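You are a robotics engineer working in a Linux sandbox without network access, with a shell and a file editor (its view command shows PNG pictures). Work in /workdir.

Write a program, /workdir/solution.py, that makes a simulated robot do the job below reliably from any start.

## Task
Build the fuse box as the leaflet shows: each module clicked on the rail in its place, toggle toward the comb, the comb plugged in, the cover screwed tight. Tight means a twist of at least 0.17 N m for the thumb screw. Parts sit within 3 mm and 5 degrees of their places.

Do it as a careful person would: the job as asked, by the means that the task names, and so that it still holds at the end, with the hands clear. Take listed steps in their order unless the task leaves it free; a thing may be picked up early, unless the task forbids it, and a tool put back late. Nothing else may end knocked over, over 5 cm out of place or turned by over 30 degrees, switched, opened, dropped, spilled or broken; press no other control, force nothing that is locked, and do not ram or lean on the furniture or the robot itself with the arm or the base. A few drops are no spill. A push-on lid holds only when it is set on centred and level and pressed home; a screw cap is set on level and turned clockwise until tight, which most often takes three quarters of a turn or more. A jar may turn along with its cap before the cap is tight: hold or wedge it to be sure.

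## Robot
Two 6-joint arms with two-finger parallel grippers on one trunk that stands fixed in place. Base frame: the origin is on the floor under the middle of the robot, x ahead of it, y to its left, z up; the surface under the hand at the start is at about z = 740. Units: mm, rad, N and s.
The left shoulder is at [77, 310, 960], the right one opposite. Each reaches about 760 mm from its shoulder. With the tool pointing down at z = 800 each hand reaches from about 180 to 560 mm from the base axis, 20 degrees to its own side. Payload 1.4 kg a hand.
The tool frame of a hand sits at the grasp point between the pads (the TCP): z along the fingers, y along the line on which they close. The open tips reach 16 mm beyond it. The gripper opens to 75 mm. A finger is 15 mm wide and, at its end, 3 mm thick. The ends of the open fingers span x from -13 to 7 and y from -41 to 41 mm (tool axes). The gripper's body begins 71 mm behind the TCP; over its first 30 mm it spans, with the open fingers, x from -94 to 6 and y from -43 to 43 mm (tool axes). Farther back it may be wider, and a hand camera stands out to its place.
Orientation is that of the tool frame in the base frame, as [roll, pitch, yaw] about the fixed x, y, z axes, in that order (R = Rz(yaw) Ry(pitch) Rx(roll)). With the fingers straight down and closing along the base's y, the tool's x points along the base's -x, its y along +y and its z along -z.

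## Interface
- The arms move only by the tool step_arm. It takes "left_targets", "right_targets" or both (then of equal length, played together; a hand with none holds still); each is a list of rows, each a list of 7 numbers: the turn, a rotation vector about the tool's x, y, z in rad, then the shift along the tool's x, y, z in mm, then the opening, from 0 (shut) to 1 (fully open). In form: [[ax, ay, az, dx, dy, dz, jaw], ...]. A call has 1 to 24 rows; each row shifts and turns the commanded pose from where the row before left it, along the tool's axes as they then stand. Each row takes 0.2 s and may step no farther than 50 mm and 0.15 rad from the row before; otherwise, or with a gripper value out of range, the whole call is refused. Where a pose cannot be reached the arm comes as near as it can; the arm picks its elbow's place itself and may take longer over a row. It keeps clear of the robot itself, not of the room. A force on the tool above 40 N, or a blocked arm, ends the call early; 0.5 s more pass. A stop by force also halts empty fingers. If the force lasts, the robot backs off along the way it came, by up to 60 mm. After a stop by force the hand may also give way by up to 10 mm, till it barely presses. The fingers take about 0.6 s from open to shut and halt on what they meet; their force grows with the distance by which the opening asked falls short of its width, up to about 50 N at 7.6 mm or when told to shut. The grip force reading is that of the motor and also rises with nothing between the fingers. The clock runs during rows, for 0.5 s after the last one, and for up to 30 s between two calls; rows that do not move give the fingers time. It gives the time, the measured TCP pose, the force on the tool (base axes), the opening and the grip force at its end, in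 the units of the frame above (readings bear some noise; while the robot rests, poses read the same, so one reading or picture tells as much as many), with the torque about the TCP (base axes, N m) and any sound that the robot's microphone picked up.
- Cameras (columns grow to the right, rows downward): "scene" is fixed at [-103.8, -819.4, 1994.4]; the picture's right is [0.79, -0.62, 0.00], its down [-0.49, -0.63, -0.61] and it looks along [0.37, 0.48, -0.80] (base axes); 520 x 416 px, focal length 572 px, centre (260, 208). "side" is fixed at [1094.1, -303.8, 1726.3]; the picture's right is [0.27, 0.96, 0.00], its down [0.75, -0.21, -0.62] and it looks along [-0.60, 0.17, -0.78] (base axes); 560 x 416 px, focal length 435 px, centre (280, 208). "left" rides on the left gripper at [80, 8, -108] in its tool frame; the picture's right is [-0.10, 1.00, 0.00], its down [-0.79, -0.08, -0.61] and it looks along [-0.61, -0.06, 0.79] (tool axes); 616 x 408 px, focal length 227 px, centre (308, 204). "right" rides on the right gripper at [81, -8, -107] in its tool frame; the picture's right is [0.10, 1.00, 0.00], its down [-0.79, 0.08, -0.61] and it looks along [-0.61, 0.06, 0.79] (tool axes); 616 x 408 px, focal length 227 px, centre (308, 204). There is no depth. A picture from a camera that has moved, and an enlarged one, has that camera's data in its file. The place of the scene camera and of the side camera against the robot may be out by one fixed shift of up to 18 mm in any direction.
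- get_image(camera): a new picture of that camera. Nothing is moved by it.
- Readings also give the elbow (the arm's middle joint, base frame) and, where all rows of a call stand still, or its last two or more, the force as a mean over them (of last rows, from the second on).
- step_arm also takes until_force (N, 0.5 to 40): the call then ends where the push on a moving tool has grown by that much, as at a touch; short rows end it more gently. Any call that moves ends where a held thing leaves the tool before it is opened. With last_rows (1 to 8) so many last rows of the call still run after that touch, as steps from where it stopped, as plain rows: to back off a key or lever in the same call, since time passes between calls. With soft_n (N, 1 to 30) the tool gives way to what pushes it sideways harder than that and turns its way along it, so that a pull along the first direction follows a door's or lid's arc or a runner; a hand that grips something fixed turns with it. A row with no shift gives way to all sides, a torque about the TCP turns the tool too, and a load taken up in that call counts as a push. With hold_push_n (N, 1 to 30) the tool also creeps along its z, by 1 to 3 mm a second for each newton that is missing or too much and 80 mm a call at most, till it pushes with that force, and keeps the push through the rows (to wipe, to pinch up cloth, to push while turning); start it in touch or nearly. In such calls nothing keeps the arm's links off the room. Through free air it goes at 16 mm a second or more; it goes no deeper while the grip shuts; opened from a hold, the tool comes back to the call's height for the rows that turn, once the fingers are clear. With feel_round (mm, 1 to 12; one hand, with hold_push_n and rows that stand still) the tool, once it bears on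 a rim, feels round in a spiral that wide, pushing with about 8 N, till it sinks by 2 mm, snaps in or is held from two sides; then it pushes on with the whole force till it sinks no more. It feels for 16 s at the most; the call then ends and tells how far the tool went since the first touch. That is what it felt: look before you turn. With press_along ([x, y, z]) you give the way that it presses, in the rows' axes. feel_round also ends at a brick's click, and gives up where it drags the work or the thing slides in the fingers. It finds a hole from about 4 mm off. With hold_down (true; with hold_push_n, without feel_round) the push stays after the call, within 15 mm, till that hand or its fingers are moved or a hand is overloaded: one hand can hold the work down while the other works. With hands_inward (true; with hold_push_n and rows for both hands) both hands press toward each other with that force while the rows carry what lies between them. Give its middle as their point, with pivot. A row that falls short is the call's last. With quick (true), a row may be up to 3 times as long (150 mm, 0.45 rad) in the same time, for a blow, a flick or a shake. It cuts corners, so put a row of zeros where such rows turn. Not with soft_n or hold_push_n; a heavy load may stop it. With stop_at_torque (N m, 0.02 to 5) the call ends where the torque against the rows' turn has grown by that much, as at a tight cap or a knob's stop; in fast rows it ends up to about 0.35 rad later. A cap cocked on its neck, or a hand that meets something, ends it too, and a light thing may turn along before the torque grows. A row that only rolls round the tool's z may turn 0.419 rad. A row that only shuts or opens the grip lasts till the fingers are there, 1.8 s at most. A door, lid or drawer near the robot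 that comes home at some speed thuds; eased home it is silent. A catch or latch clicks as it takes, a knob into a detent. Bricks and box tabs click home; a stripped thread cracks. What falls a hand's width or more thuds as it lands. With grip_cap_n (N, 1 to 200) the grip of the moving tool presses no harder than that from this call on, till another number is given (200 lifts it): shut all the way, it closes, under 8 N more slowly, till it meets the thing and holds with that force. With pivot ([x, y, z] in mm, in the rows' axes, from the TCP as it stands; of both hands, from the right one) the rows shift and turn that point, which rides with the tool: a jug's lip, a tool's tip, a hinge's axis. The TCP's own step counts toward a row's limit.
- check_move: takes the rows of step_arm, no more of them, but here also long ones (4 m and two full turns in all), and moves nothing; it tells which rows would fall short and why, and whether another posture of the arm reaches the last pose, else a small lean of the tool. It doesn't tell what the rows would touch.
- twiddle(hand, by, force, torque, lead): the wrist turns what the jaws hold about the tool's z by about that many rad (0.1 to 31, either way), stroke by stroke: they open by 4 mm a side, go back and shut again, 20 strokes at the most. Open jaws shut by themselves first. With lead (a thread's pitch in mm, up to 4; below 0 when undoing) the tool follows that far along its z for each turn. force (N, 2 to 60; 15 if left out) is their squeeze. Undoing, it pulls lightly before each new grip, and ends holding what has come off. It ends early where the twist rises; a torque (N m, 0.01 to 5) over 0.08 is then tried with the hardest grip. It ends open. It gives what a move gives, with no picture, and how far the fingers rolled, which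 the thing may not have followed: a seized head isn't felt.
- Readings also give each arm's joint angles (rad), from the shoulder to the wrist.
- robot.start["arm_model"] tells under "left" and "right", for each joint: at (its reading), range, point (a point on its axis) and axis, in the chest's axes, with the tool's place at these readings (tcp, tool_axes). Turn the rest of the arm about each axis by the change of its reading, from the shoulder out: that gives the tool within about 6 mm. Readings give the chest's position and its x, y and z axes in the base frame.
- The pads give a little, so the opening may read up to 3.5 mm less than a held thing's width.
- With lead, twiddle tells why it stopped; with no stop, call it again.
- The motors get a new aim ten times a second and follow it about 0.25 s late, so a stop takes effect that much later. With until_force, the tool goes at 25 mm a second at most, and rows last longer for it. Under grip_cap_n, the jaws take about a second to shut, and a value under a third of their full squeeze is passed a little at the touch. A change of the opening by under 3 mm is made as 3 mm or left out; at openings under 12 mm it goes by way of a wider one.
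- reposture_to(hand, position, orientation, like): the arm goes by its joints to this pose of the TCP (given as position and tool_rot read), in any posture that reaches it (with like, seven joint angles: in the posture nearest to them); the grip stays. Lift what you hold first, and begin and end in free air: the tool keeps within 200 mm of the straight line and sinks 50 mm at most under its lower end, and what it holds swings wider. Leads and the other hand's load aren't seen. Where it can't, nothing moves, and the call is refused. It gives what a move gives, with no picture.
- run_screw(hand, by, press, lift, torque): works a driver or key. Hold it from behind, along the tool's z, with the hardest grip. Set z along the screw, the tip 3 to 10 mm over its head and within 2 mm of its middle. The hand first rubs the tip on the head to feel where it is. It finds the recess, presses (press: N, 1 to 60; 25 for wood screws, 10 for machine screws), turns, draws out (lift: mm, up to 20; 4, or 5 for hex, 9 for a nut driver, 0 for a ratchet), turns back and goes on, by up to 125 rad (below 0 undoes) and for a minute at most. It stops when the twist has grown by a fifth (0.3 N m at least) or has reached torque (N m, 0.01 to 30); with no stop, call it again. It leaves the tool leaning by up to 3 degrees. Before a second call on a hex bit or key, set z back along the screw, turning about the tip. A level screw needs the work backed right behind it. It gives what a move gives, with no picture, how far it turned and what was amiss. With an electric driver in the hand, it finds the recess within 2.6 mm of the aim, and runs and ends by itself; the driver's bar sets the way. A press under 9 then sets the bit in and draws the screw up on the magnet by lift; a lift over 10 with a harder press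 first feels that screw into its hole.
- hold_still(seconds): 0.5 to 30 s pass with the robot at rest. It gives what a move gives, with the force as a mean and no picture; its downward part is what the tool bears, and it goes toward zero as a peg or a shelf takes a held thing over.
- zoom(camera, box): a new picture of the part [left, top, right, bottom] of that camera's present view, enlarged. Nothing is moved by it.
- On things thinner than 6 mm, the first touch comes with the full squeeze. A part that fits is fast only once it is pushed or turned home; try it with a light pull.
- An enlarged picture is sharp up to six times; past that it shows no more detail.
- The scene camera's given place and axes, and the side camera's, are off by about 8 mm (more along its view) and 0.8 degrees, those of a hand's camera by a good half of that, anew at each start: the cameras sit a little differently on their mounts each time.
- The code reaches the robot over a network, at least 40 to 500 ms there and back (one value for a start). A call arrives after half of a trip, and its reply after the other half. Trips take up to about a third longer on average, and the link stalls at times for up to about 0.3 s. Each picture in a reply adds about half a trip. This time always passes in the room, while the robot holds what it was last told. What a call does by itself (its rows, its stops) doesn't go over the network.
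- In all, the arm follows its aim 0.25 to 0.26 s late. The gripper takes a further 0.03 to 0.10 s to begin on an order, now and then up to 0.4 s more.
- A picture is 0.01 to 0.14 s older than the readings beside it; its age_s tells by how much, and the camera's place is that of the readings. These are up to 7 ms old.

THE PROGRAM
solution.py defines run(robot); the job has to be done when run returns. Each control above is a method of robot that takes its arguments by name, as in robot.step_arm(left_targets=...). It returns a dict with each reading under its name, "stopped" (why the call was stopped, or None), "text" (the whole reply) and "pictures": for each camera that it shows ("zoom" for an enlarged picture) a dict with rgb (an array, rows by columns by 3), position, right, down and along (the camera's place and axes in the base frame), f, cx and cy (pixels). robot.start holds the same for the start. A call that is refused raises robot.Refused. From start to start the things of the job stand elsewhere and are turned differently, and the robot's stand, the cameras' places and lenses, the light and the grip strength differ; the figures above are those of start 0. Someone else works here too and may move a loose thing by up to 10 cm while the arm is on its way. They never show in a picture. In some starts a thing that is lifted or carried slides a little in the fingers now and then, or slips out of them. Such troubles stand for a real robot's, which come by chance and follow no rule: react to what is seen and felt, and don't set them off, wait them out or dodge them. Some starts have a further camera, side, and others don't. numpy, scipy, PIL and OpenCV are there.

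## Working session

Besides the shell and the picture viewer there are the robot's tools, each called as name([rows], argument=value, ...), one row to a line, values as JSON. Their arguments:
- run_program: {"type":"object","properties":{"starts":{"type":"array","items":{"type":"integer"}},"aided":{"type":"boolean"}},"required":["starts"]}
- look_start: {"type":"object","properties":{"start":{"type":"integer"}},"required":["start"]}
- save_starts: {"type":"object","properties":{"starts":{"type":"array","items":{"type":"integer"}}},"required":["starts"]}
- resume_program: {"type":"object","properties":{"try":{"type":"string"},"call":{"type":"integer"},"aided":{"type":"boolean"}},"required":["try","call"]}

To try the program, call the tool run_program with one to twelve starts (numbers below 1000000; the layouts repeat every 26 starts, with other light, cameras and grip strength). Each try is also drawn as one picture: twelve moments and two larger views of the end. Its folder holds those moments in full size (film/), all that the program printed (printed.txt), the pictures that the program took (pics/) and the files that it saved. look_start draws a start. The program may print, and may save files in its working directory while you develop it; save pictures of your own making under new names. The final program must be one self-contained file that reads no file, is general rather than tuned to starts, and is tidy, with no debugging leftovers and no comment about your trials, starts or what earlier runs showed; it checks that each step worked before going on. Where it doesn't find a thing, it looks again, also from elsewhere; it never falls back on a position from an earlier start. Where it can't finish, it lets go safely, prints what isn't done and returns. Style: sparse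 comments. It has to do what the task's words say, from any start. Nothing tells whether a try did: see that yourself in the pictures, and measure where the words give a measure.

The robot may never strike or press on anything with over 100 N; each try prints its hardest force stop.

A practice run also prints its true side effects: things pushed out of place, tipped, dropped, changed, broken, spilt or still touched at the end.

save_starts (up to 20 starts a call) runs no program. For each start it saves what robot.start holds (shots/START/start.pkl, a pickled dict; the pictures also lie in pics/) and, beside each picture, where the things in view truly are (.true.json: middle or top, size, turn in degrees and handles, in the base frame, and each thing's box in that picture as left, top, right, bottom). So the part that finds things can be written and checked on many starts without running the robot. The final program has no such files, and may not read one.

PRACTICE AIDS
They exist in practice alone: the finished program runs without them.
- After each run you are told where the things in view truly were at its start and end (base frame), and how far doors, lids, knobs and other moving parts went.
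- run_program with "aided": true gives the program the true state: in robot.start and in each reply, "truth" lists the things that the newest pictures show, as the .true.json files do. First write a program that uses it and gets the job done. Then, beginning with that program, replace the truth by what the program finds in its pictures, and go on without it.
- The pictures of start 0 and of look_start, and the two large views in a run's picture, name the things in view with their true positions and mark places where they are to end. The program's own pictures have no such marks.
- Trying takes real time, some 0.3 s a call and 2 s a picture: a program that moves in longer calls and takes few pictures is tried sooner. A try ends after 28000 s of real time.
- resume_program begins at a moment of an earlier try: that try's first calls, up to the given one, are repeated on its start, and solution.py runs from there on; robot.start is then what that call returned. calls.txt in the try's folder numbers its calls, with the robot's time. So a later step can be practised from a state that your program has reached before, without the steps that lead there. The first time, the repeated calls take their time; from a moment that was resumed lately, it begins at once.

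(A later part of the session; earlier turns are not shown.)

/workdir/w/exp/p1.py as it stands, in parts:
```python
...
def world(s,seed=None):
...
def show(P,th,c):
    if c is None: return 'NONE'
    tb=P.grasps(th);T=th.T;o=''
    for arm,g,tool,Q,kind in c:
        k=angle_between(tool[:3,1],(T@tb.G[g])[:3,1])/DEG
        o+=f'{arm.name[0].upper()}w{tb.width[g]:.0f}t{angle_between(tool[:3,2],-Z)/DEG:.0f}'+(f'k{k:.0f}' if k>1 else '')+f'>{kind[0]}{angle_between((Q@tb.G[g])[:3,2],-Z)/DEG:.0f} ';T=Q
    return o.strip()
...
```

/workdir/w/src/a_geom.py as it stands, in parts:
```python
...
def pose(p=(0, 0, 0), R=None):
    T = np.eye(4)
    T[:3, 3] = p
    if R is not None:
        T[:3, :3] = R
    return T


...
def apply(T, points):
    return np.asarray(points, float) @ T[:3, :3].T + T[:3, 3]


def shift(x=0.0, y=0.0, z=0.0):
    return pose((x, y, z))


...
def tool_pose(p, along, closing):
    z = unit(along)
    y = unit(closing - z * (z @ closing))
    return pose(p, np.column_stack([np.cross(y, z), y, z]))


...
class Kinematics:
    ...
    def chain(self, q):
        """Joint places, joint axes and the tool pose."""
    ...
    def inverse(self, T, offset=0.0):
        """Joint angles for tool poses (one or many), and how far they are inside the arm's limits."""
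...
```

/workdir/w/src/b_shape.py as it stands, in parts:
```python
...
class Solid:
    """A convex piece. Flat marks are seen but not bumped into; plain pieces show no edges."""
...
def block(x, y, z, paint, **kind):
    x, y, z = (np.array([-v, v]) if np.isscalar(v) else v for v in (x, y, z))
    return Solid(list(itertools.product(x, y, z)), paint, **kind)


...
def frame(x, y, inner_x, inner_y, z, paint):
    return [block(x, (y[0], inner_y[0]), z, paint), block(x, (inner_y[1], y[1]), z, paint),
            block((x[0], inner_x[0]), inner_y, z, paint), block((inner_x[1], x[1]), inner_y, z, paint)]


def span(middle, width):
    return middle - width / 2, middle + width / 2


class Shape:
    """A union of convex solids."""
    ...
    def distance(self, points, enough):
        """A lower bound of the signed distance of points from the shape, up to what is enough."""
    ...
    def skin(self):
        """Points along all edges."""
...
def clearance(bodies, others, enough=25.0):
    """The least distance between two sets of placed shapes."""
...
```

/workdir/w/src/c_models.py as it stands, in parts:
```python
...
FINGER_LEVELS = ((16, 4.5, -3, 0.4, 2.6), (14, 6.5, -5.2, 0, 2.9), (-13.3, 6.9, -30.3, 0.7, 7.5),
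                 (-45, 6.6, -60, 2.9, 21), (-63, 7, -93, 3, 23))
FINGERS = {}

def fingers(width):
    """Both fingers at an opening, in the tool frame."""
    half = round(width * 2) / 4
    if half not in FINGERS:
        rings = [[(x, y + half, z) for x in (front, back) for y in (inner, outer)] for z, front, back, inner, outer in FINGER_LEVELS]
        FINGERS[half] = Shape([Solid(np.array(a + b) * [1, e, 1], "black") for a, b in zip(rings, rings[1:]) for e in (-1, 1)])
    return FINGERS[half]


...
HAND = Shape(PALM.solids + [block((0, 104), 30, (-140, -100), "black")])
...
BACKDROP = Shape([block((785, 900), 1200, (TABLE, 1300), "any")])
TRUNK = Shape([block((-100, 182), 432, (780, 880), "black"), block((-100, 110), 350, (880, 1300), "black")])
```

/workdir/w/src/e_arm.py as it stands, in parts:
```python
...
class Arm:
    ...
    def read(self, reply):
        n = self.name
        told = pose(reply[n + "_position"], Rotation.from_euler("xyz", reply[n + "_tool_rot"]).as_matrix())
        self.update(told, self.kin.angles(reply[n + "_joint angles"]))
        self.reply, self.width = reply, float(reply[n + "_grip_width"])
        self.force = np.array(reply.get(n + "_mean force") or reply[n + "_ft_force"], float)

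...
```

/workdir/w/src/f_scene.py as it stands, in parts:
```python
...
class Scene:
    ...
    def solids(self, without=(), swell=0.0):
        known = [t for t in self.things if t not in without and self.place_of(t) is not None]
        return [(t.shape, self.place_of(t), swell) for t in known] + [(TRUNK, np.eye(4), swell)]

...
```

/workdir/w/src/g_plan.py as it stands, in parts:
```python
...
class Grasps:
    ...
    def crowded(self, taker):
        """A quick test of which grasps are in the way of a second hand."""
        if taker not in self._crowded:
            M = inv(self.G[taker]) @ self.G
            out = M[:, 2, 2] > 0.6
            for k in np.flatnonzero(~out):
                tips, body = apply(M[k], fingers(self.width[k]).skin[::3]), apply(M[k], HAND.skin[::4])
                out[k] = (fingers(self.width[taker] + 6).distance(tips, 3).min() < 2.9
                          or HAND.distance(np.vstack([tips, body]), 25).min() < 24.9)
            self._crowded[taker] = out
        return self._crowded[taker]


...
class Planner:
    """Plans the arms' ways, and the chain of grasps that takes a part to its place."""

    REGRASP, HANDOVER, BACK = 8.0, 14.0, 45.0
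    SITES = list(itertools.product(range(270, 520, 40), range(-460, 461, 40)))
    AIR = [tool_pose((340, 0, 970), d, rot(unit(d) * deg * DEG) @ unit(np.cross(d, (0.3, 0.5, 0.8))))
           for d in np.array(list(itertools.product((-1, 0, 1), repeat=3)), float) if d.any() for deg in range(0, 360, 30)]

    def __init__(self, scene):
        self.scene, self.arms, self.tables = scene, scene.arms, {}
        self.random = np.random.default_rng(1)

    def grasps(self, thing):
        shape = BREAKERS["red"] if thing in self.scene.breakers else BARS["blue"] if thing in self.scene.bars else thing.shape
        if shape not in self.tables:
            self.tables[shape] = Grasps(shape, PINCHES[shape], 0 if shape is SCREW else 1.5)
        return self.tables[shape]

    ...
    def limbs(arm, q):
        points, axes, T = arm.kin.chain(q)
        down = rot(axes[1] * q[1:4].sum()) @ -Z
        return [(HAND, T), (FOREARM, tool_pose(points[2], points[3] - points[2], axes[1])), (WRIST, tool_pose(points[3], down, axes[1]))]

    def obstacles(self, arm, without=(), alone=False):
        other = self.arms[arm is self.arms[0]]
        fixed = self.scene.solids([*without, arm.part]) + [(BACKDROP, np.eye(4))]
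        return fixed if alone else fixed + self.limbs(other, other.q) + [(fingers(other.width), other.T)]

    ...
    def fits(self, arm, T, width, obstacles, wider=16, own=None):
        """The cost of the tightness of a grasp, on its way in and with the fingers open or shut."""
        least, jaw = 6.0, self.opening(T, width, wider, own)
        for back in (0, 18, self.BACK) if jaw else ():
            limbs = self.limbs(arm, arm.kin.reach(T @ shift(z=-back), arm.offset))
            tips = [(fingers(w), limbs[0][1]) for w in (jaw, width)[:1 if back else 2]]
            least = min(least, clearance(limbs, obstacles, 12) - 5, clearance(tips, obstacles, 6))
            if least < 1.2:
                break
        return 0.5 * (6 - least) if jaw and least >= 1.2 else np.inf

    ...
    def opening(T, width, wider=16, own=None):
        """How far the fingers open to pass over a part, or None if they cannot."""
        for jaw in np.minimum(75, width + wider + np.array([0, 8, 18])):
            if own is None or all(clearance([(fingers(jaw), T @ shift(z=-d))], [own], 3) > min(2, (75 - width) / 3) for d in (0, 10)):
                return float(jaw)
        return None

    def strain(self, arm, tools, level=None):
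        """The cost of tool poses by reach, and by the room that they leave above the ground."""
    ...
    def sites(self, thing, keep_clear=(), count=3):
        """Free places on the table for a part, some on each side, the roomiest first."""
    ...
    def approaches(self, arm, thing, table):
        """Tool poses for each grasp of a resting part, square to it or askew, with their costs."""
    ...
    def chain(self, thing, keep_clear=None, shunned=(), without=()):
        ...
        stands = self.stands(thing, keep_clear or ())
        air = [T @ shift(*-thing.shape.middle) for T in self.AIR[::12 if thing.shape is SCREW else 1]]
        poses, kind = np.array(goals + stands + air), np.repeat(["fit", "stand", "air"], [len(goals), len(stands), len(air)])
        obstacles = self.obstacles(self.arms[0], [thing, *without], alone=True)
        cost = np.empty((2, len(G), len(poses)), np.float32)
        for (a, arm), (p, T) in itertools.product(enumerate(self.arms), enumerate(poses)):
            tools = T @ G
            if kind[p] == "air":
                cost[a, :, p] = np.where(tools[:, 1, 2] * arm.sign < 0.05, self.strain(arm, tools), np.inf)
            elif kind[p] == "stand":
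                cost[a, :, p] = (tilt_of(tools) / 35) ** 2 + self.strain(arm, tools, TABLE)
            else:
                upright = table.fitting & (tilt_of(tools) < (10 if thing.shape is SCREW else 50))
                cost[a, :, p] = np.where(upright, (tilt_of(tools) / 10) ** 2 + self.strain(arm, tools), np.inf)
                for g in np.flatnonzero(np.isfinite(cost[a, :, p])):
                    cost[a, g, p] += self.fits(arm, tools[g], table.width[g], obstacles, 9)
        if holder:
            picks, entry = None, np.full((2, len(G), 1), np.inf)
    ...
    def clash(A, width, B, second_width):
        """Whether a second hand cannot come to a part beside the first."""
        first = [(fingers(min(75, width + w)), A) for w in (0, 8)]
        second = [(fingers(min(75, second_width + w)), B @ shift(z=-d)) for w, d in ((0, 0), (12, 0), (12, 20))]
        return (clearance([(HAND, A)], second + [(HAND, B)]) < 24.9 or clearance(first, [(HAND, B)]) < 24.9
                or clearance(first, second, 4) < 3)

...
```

```bash
cd /workdir/w/exp; cat > p2.py <<'EOF'
from p1 import *
np.set_printoptions(precision=2)
s=int(sys.argv[1]);S=world(s);P=Planner(S);y=S.box.T[1,3];S.box.T=pose([335,np.clip(y+100,0,30),740],rot(Z*-90*DEG))
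for th in S.parts:
    if clearance([(th.shape,th.T)],[(BOX,S.box.T)])<15: th.T=shift(250,-40*(th in S.screws),0)@th.T if th.T[1,3]>-200 else shift(-0,-150,0)@th.T
old=P.values;n=[0]
def values(table,cost,kind,banned,anywhere):
    v,c=old(table,cost,kind,banned,anywhere);n[0]+=1
    if n[0] in(1,119): print('  ',n[0],{k:np.isfinite(cost[:,:,kind==k]).any(2).sum(1) for k in('fit','stand','air')},'value',np.isfinite(v).sum(1),'banned',banned.sum())
    return v,c
P.values=values
for k,th in enumerate(S.parts):
    if str(k) in sys.argv[2:]:
        n[0]=0;print(th.name,th.middle);c=P.chain(th);print('  ',n,show(P,th,c));tb=P.grasps(th)
        for a in S.arms:
            T,c=P.approaches(a,th,tb);ob=P.obstacles(a,[th],True);I=np.argwhere(np.isfinite(c))[:300]
            print('  ',a.name,np.isfinite(c).sum(),'own ok',sum(P.opening(T[g,v],tb.width[g],16,(th.shape,th.T)) is not None for g,v in I),'free',sum(np.isfinite(P.fits(a,T[g,v],tb.width[g],ob)) for g,v in I))
    th.seated=True
EOF
export OMP_NUM_THREADS=1; python p2.py 2 2 9; python p2.py 0 12;python p2.py 1 10
```

```text
earth leakage module [635.  288.  769.7]
   1 {'fit': array([2, 2]), 'stand': array([224, 224]), 'air': array([400, 400])} value [378 378] banned 0
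   119 {'fit': array([2, 2]), 'stand': array([224, 223]), 'air': array([400, 400])} value [380 378] banned 89
   [120] NONE
   left 425 own ok 81 free 91
   right 0 own ok 0 free 0
comb [ 667. -130.  749.]
   1 {'fit': array([0, 2]), 'stand': array([168, 168]), 'air': array([448, 448])} value [353 414] banned 0
   119 {'fit': array([0, 2]), 'stand': array([168, 168]), 'air': array([448, 448])} value [246 350] banned 36
   [120] NONE
   left 14 own ok 14 free 12
   right 524 own ok 178 free 292
thumb screw [ 314.  -272.   754.9]
   1 {'fit': array([6, 5]), 'stand': array([136, 127]), 'air': array([342, 350])} value [187 182] banned 0
   119 {'fit': array([6, 5]), 'stand': array([131, 121]), 'air': array([342, 346])} value [153 179] banned 38
   [120] NONE
   left 349 own ok 300 free 11
   right 1374 own ok 300 free 109
cover [ 508.  -553.   787.5]
   1 {'fit': array([18, 16]), 'stand': array([0, 0]), 'air': array([160, 160])} value [18 16] banned 0
   [1] NONE
   left 0 own ok 0 free 0
   right 1370 own ok 136 free 300
```

```bash
cd /workdir/w/exp; cat > p3.py <<'EOF'
import collections
from g_plan import *
C=collections.Counter()
def clash(A,width,B,second_width):
    first = [(fingers(min(75, width + w)), A) for w in (0, 8)]
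    second = [(fingers(min(75, second_width + w)), B @ shift(z=-d)) for w, d in ((0, 0), (12, 0), (12, 20))]
    r=(clearance([(HAND, A)], [(HAND, B)]) < 24.9,clearance([(HAND, A)], second) < 24.9,clearance(first, [(HAND, B)]) < 24.9,clearance(first, second, 4) < 3);C['clash',r]+=1
    return any(r)
def can_meet(self, giver, A, B, obstacles):
        taker, first = self.arms[giver is self.arms[0]], self.limbs(giver, giver.kin.inverse(A)[0])
        for back in (0, 60):
            q, inside = taker.kin.inverse(B @ shift(z=-back), taker.offset)
            second = self.limbs(taker, q)
            r=(inside < 0.02 , clearance(first, second) < 22 , clearance(first + second, obstacles) < 20)
            if any(r): C['meet',back,r]+=1;return False
        r=giver.kin.inverse(A @ shift(z=-45), giver.offset)[1] > 0.02;C['back',r]+=1
        return r
Planner.clash=staticmethod(clash);Planner.can_meet=can_meet
import p2
print(str(C).replace('np.True_','1').replace('np.False_','0').replace('True','1').replace('False','0'))
EOF
export OMP_NUM_THREADS=1 PYTHONPATH=../src; python p3.py 2 2 | tail -1; python p3.py 2 9 | tail -1; python p3.py 0 12 | tail -1
```

```text
Traceback (most recent call last):
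  File "/workdir/w/exp/p3.py", line 2, in <module>
    from g_plan import *
  File "/workdir/w/src/g_plan.py", line 1, in <module>
    from f_scene import *
  File "/workdir/w/src/f_scene.py", line 1, in <module>
    from e_arm import *
  File "/workdir/w/src/e_arm.py", line 1, in <module>
    from d_fit import *
  File "/workdir/w/src/d_fit.py", line 1, in <module>
    from b_shape import *
  File "/workdir/w/src/b_shape.py", line 1, in <module>
    from a_geom import *
  File "/workdir/w/src/a_geom.py", line 6, in <module>
    import cv2
ModuleNotFoundError: No module named 'cv2'
Traceback (most recent call last):
  File "/workdir/w/exp/p3.py", line 2, in <module>
    from g_plan import *
  File "/workdir/w/src/g_plan.py", line 1, in <module>
    from f_scene import *
  File "/workdir/w/src/f_scene.py", line 1, in <module>
    from e_arm import *
  File "/workdir/w/src/e_arm.py", line 1, in <module>
    from d_fit import *
  File "/workdir/w/src/d_fit.py", line 1, in <module>
    from b_shape import *
  File "/workdir/w/src/b_shape.py", line 1, in <module>
    from a_geom import *
  File "/workdir/w/src/a_geom.py", line 6, in <module>
    import cv2
ModuleNotFoundError: No module named 'cv2'
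Traceback (most recent call last):
  File "/workdir/w/exp/p3.py", line 2, in <module>
    from g_plan import *
  File "/workdir/w/src/g_plan.py", line 1, in <module>
    from f_scene import *
  File "/workdir/w/src/f_scene.py", line 1, in <module>
    from e_arm import *
  File "/workdir/w/src/e_arm.py", line 1, in <module>
    from d_fit import *
  File "/workdir/w/src/d_fit.py", line 1, in <module>
    from b_shape import *
  File "/workdir/w/src/b_shape.py", line 1, in <module>
    from a_geom import *
  File "/workdir/w/src/a_geom.py", line 6, in <module>
    import cv2
ModuleNotFoundError: No module named 'cv2'
```

```bash
cd /workdir/w/exp; sed -i 's/^from g_plan import \*/from p1 import */' p3.py; export OMP_NUM_THREADS=1; python p3.py 2 2 | tail -1; python p3.py 2 9 | tail -1; python p3.py 0 12 | tail -1
```

```text
Counter({('clash', (0, 0, 0, 1)): 82, ('clash', (0, 0, 0, 0)): 23, ('meet', 0, (0, 0, 1)): 23, ('clash', (1, 1, 0, 0)): 4, ('clash', (0, 1, 0, 1)): 3, ('clash', (1, 1, 1, 1)): 1})
Counter({('clash', (0, 0, 0, 0)): 133, ('meet', 0, (0, 0, 1)): 132, ('clash', (1, 0, 0, 0)): 16, ('clash', (1, 0, 0, 1)): 7, ('clash', (1, 0, 1, 0)): 4, ('clash', (1, 1, 0, 0)): 4, ('clash', (0, 0, 0, 1)): 4, ('clash', (1, 1, 0, 1)): 1, ('meet', 60, (1, 0, 0)): 1})
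Counter({('clash', (0, 0, 0, 0)): 140, ('meet', 0, (0, 0, 1)): 138, ('clash', (0, 0, 0, 1)): 28, ('clash', (1, 0, 0, 0)): 5, ('clash', (1, 0, 1, 1)): 3, ('back', 0): 2, ('clash', (1, 1, 0, 0)): 2})
```

```bash
cd /workdir/w/src; python - <<'EOF'
s=open('c_models.py').read()
a=s.index('def fingers(');b=s.index('PALM = ')
s=s[:a]+'''def fingers(width, wider=None):
    """Both fingers at an opening, or all the room that they take between two openings, in the tool frame."""
    key = shut, wide = round(width * 2) / 4, round(min(75, width if wider is None else wider) * 2) / 4
    if key not in FINGERS:
        rings = [[(x, y, z) for x in (front, back) for y in (inner + shut, outer + max(shut, wide))]
                 for z, front, back, inner, outer in FINGER_LEVELS]
        FINGERS[key] = Shape([Solid(np.array(a + b) * [1, e, 1], "black") for a, b in zip(rings, rings[1:]) for e in (-1, 1)])
    return FINGERS[key]


'''+s[b:]
open('c_models.py','w').write(s)
s=open('g_plan.py').read()
a=s.index('                tips, body = apply(M[k]');b=s.index('            self._crowded[taker] = out')
s=s[:a]+'''                tips, body = apply(M[k], fingers(self.width[k], self.width[k] + 8).skin), apply(M[k], HAND.skin[::2])
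                out[k] = (fingers(self.width[taker], self.width[taker] + 12).distance(tips, 4).min() < 3
                          or HAND.distance(np.vstack([tips, body]), 25).min() < 24.9)
'''+s[b:]
a=s.index('        first = [(fingers(min(75, width + w))');b=s.index('        return (clearance([(HAND, A)], second')
s=s[:a]+'''        first = [(fingers(width, width + 8), A)]
        second = [(fingers(second_width, second_width + 12), B @ shift(z=-d)) for d in (0, 20)]
'''+s[b:]
s=s.replace('''            tips = [(fingers(w), limbs[0][1]) for w in (jaw, width)[:1 if back else 2]]
''','''            tips = [(fingers(jaw if back else width, jaw), limbs[0][1])]
''')
s=s.replace("self.strain(arm, tools), np.inf)\n            elif","self.strain(arm, tools, TRUNK.solids[0].corners[:, 2].max()), np.inf)\n            elif")
s=s.replace("tool_pose((340, 0, 970)","tool_pose((350, 0, 990)")
open('g_plan.py','w').write(s)
EOF
cd ../exp; export OMP_NUM_THREADS=1; timeout 550 python p1.py 0 1 2 6 7 8 9 10 11 12 13 14 15 > a.log 2>&1 & timeout 550 python p1.py 3 4 5 16 17 18 19 20 21 22 23 24 25 > b.log 2>&1; wait; cat a.log b.log
```

```text
0 blubar[Lw12t26k6>f15] grebar[Lw12t41k33>f15] earule[NONE]5s comomb[NONE]5s thurew[Rw24t12k12>f0] thurew[NONE]8s 25
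1 earule[NONE]4s comomb[NONE]6s covver[NONE] thurew[Rw24t19k19>f0] thurew[Rw24t34k34>f0] 17
2 earule[NONE]4s comomb[NONE] 13
6 blubar[Lw12t39k9>f30] grebar[Lw12t19k19>f0] earule[NONE]4s yelker[Lw45t0k12>f0] comomb[NONE] thurew[Rw24t26k4>f0] 11
7 blubar[Lw12t33k7>f15] grebar[Lw12t32k12>f15] earule[NONE] comomb[NONE]3s covver[Rw6t6k1>f0] thurew[NONE] 14
8 blubar[Lw12t34k4>f15] earule[Lw45t30>s60 Lw45t15>f15] comomb[NONE] covver[NONE] thurew[NONE]5s thurew[Rw24t34k33>f0] 17
9 blubar[Lw12t34k34>f0] grebar[NONE]3s earule[NONE]3s comomb[NONE] covver[Rw6t30>s30 Rw6t15>f15] thurew[Rw24t26k24>f0] thurew[NONE] 16
10 grebar[Lw12t26k24>f0] earule[NONE]3s comomb[NONE]6s 15
11 earule[Lw45t45>s45 Lw45t30>f30] comomb[NONE] 10
12 blubar[Lw12t26k7>f15] grebar[NONE]4s earule[NONE] comomb[NONE]3s thurew[Rw24t30>s30 Rw24t0>f0] thurew[Rw24t34k27>f0] 16
13 earule[Lw45t45>s45 Lw45t15>f15] comomb[NONE]4s covver[NONE] thurew[NONE] 13
14 blubar[Lw12t26k7>f15] grebar[NONE]5s earule[NONE] comomb[NONE] covver[Rw6t0k25>f0] 13
15 blubar[Lw70t45k30>s30 Rw12t0>f0] earule[NONE]4s comomb[NONE] covver[NONE] 12
{160, 448, 520, 400, 432, 212}
3 blubar[Lw12t6k4>f0] grebar[Lw12t19k5>f15] earule[NONE] comomb[NONE]4s covver[NONE] 15
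4 blubar[Lw12t51k35>f30] grebar[Lw12t26k14>f15] earule[NONE] yelker[Lw45t0k12>f0] comomb[NONE]5s covver[Rw6t26k6>f15] thurew[Rw24t45>s45 Rw24t0>f0] 12
5 blubar[NONE] grebar[NONE]4s earule[NONE]4s comomb[NONE] thurew[NONE]8s 25
16 blubar[Lw28t0>a50 Rw12t41>f30] grebar[Lw12t41k4>f15] earule[NONE]4s comomb[NONE]3s thurew[Rw24t6k13>f0] 15
17 blubar[NONE] earule[Lw45t30>s60 Lw45t15>f15] bluker[NONE] yelker[Lw18t45>s45 Lw45t0>f0] comomb[NONE] covver[Rw6t0k12>f0] thurew[NONE] 15
18 blubar[Lw12t46k12>f30] grebar[Lw12t26k26>f0] earule[NONE]3s comomb[NONE]7s thurew[Rw24t12k16>f0] 17
19 blubar[Lw12t34k25>f15] grebar[Lw12t19k17>f0] earule[Lw45t45>s45 Lw45t30>f30] comomb[NONE]3s covver[Rw6t0k12>f0] thurew[Rw24t34k22>f0] thurew[Rw24t34k4>f0] 13
20 grebar[Lw12t12k11>f0] earule[NONE]4s comomb[NONE] thurew[Rw24t35k4>s30 Rw24t0>f0] thurew[Rw24t15>s15 Rw24t0>f0] 11
21 blubar[Lw12t19k4>f15] grebar[NONE]4s earule[NONE] comomb[NONE] thurew[Lw24t34k34>f0] 16
22 blubar[NONE] earule[Lw45t54k15>s45 Lw45t15>f15] bluker[Lw45t0k12>f0] yelker[Lw45t0k25>f0] comomb[NONE] covver[Rw6t45>s45 Rw6t0>f0] 11
23 blubar[NONE] earule[NONE] comomb[NONE] 10
24 grebar[NONE]3s earule[NONE] comomb[NONE] thurew[Lw24t26k23>f0] 14
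25 grebar[Lw70t45>s45 Lw12t0>f0] earule[NONE]3s bluker[Lw45t15k12>f15] yelker[Lw18t19k2>s15 Lw45t15>f15] comomb[NONE]3s covver[Rw6t34k6>f15] thurew[NONE]4s thurew[NONE] 20
{160, 448, 520, 400, 432, 212}
```

```bash
cd /workdir/w/exp; python - <<'EOF'
s=open('p3.py').read()
a=s.index('    first = ');b=s.index('    r=(clearance([(HAND')
s=s[:a]+'''    first = [(fingers(width, width + 8), A)]
    second = [(fingers(second_width, second_width + 12), B @ shift(z=-d)) for d in (0, 20)]
'''+s[b:]
s=s.replace("            if any(r): C","            if r[2]: C[str([(i,j) for i,b in enumerate(first+second) for j,o in enumerate(obstacles) if clearance([b],[o])<20]),len(obstacles)]+=1\n            if any(r): C")
open('p3.py','w').write(s)
EOF
export OMP_NUM_THREADS=1; python p3.py 2 2 | tail -1; python p3.py 10 9 | tail -1; python p3.py 0 12 | tail -1
```

```text
Counter({('clash', (0, 0, 0, 0)): 107, ('meet', 0, (0, 0, 1)): 107, ('[(1, 15), (4, 15)]', 17): 44, ('[(4, 15)]', 17): 33, ('clash', (0, 0, 0, 1)): 11, ('[(4, 15), (5, 15)]', 17): 9, ('[(1, 15)]', 17): 8, ('clash', (1, 1, 0, 0)): 7, ('[(1, 15), (4, 15), (5, 15)]', 17): 4, ('[(3, 15), (4, 15), (5, 15)]', 17): 3, ('[(1, 15), (3, 15), (4, 15), (5, 15)]', 17): 2, ('[(0, 15), (1, 15), (2, 15)]', 17): 2, ('[(1, 15), (2, 15), (4, 15)]', 17): 2, ('clash', (1, 0, 0, 0)): 1, ('clash', (0, 1, 0, 0)): 1, ('clash', (0, 0, 1, 0)): 1})
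Counter({('clash', (0, 0, 0, 0)): 156, ('meet', 0, (0, 0, 1)): 156, ('[(0, 15), (1, 15), (2, 15)]', 17): 42, ('[(1, 15), (2, 15), (4, 15)]', 17): 23, ('clash', (1, 0, 0, 0)): 18, ('[(0, 15), (1, 15), (2, 15), (4, 15)]', 17): 15, ('[(4, 15)]', 17): 15, ('[(1, 15), (4, 15)]', 17): 13, ('[(3, 15), (4, 15), (5, 15)]', 17): 11, ('[(1, 15), (3, 15), (4, 15), (5, 15)]', 17): 10, ('[(4, 15), (5, 15)]', 17): 10, ('clash', (1, 1, 0, 0)): 10, ('[(1, 15), (4, 15), (5, 15)]', 17): 8, ('[(1, 15)]', 17): 5, ('[(1, 15), (2, 15)]', 17): 4})
Counter({('clash', (0, 0, 0, 0)): 170, ('meet', 0, (0, 0, 1)): 167, ('[(1, 15), (4, 15)]', 17): 87, ('[(4, 15)]', 17): 16, ('[(1, 15), (4, 15), (5, 15)]', 17): 16, ('[(1, 15), (2, 15), (4, 15)]', 17): 14, ('[(1, 15)]', 17): 14, ('[(4, 15), (5, 15)]', 17): 13, ('clash', (1, 0, 0, 0)): 8, ('[(1, 15), (2, 15)]', 17): 3, ('[(0, 15), (1, 15), (2, 15)]', 17): 3, ('[(3, 15), (4, 15), (5, 15)]', 17): 2, ('meet', 60, (0, 0, 1)): 1, ('back', 0): 1, ('meet', 60, (1, 0, 0)): 1})
```

```bash
cd /workdir/w/src; python - <<'EOF'
s=open('c_models.py').read()
s=s.replace('block((-100, 110), 350, (880, 1300), "black")])','block((-100, 60), 70, (880, 1600), "black")]\n              + [block((0, 135), span(y, 130), (880, 1030), "black") for y in (-300, 300)])')
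open('c_models.py','w').write(s)
s=open('../exp/p1.py').read()
s=s.replace("th.T=shift(250,-40*(th in S.screws),0)@th.T if th.T[1,3]>-200 else shift(-0,-150,0)@th.T","th.T=shift(*(sorted(P.sites(th),key=lambda p:np.linalg.norm(p-th.middle))[0]-th.middle)[:2])@th.T")
open('../exp/p1.py','w').write(s)
EOF
cd ../exp; cat > pall.sh <<'EOF'
export OMP_NUM_THREADS=1; timeout 570 python $1 0 1 2 3 4 5 6 7 8 9 10 11 12 > a.log 2>&1 & timeout 570 python $1 13 14 15 16 17 18 19 20 21 22 23 24 25 > b.log 2>&1; wait; cat a.log b.log
EOF
bash pall.sh p1.py
```

```text
0 blubar[Lw12t26k6>f15] grebar[Lw12t41k33>f15] earule[Rw45t60>s30 Rw45t0>f0] comomb[Rw12t15>a45 Lw7t55>f0] 12
1 earule[Lw50t45>a67 Rw45t45>f0] comomb[Rw12t15>a45 Lw7t55>f0] covver[NONE] 8
2 earule[Lw50t30>a50 Rw35t55>s0 Rw45t0>f0] comomb[Rw12t15>a24 Lw7t90>f0] 8
3 grebar[Lw12t19k5>f15] earule[Lw50t51k42>a41 Rw45t41>f30] comomb[Rw12t15>a45 Lw7t55>f0] covver[NONE] 8
4 blubar[Lw12t51k35>f30] grebar[Lw12t26k14>f15] earule[Lw45t0>s0 Rw45t45>s45 Rw45t0>f0] comomb[Rw12t15>a45 Lw7t55>f0] covver[Rw6t20k3>f15] 8
5 blubar[Lw28t30k12>a58 Rw12t50>f15] grebar[Lw28t15>a41 Rw12t55>f0] earule[Lw50t51k11>a67 Rw45t45>f0] comomb[Rw12t15>a45 Lw7t55>f0] thurew[Lw24t19k20>f0] 8
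6 blubar[Lw12t45>s45 Lw12t0>f0] grebar[Lw12t19k19>f0] earule[Lw45t30>s30 Lw45t30>s60 Lw45t0>f0] comomb[Rw12t0>a38 Lw7t55>f0] 9
7 blubar[Lw12t33k7>f15] grebar[Lw12t45>s45 Lw12t0>f0] earule[Lw50t45>a67 Rw45t45>f0] comomb[NONE] covver[Rw6t6k1>f0] thurew[Rw24t0>s0 Rw24t0>f0] 10
8 earule[Lw45t30>s60 Lw45t0>f0] comomb[Rw12t0>s0 Rw12t15>a45 Lw7t55>f0] covver[Rw6t30>s30 Rw6t0>f0] thurew[Rw24t45>s45 Rw24t0>f0] 8
9 blubar[Lw12t34k34>f0] grebar[Lw28t45k12>s45 Lw28t15>a41 Rw12t55>f0] earule[Lw50t45>a67 Rw45t45>f0] comomb[Rw12t15>a45 Lw7t55>f0] covver[Rw6t30>s30 Rw6t0>f0] thurew[Rw24t41k26>s30 Rw24t0>f0] 8
10 grebar[Lw12t26k24>f0] earule[Lw45t15>s15 Lw45t30>s60 Rw45t0>f0] comomb[Rw12t30>a55 Lw7t55>f0] 9
11 earule[Lw50t30>a58 Rw45t30>f15] comomb[Rw12t15>a45 Lw7t55>f0] 8
12 blubar[Lw12t26k7>f15] grebar[Lw28t4k12>a67 Rw12t45>f0] earule[Lw45t15>s15 Lw45t30>s60 Lw45t0>f0] comomb[NONE]3s thurew[Rw24t30>s30 Rw24t0>f0] thurew[Lw24t12k2>f0] 11
{160, 448, 520, 400, 432, 212}
13 earule[Lw45t45>s45 Lw45t0>f0] comomb[Rw12t15>a24 Lw7t90>f0] covver[Rw6t33k5>f30] thurew[Rw4t48k16>s15 Rw4t0>a90 Lw24t90>f0] 13
14 blubar[Lw12t26k7>f15] earule[Lw50t0>s0 Lw45t45>s45 Lw45t0>f0] comomb[Rw12t15>a45 Lw7t55>f0] covver[Rw6t0k25>f0] 8
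15 blubar[Lw70t45k30>s30 Lw12t15>f15]3s earule[Lw50t30>a77 Rw45t50>f15] comomb[Rw12t15>a24 Lw7t90>f0] covver[NONE] 11
16 blubar[Lw28t15>a84 Rw12t70>f15] grebar[Lw12t45>s45 Rw12t0>f0] earule[Lw45t0>s0 Lw45t30>s60 Rw45t0>f0] comomb[NONE]3s thurew[Rw24t0>s0 Rw24t0>f0] 11
17 blubar[NONE] earule[Lw45t30>s60 Lw45t0>f0] yelker[Lw45t15>s15 Lw45t0>f0] comomb[Rw12t15>a45 Lw7t55>f0] covver[Rw6t0k12>f0] thurew[Rw24t0>a90 Lw24t90>f0] 9
18 blubar[Lw12t40k8>s30 Lw12t0>f0] grebar[Lw12t26k26>f0] earule[Lw45t15>s15 Lw45t30>s60 Lw45t0>f0] comomb[Rw12t15>a24 Lw7t90>f0] thurew[Rw24t30>s30 Rw24t0>f0] 8
19 grebar[Lw12t19k17>f0] earule[Lw50t45>a67 Rw45t45>f0] comomb[Rw12t15>a45 Lw7t55>f0] thurew[Rw24t34k22>f0] thurew[Rw24t34k4>f0] 9
20 grebar[Lw12t12k11>f0] earule[Lw45t45>s45 Lw45t30>s60 Lw45t0>f0] comomb[NONE] thurew[Rw24t0>s0 Rw24t0>f0] 8
21 blubar[Lw12t19k4>f15] grebar[Lw28t30>a77 Rw12t45>f0] earule[Lw50t45>a67 Rw45t45>f0] comomb[Rw12t15>a24 Lw7t90>f0] thurew[Lw24t49k22>s30 Lw24t0>f0] 8
22 earule[Lw45t54k15>s45 Lw45t0>f0] bluker[Lw18t15>s15 Lw45t0>f0] yelker[Lw18t15>s15 Lw45t0>f0] comomb[Rw12t15>a45 Lw7t55>f0] covver[Rw6t45>s45 Rw6t0>f0] 8
23 blubar[Lw28t34k12>s15 Rw28t30>a55 Lw12t55>f0] earule[Lw45t15>s15 Lw45t30>s60 Lw45t0>f0] comomb[Rw12t15>a45 Lw7t55>f0] 8
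24 earule[Lw45t30>s60 Lw45t0>f0] comomb[Lw12t15>a24 Rw7t90>f0] 8
25 grebar[Lw70t45>s45 Rw12t0>f0] earule[Lw45t30>s60 Lw45t0>f0] bluker[Lw18t30>s30 Lw45t0>f0] yelker[Lw18t30>s30 Lw45t0>f0] comomb[Rw12t15>a45 Lw7t55>f0] covver[Rw6t27k4>f15] thurew[Rw24t15>s15 Rw24t0>f0] thurew[Rw24t45k25>s45 Rw24t0>f0] 8
{160, 448, 520, 400, 432, 212}
```

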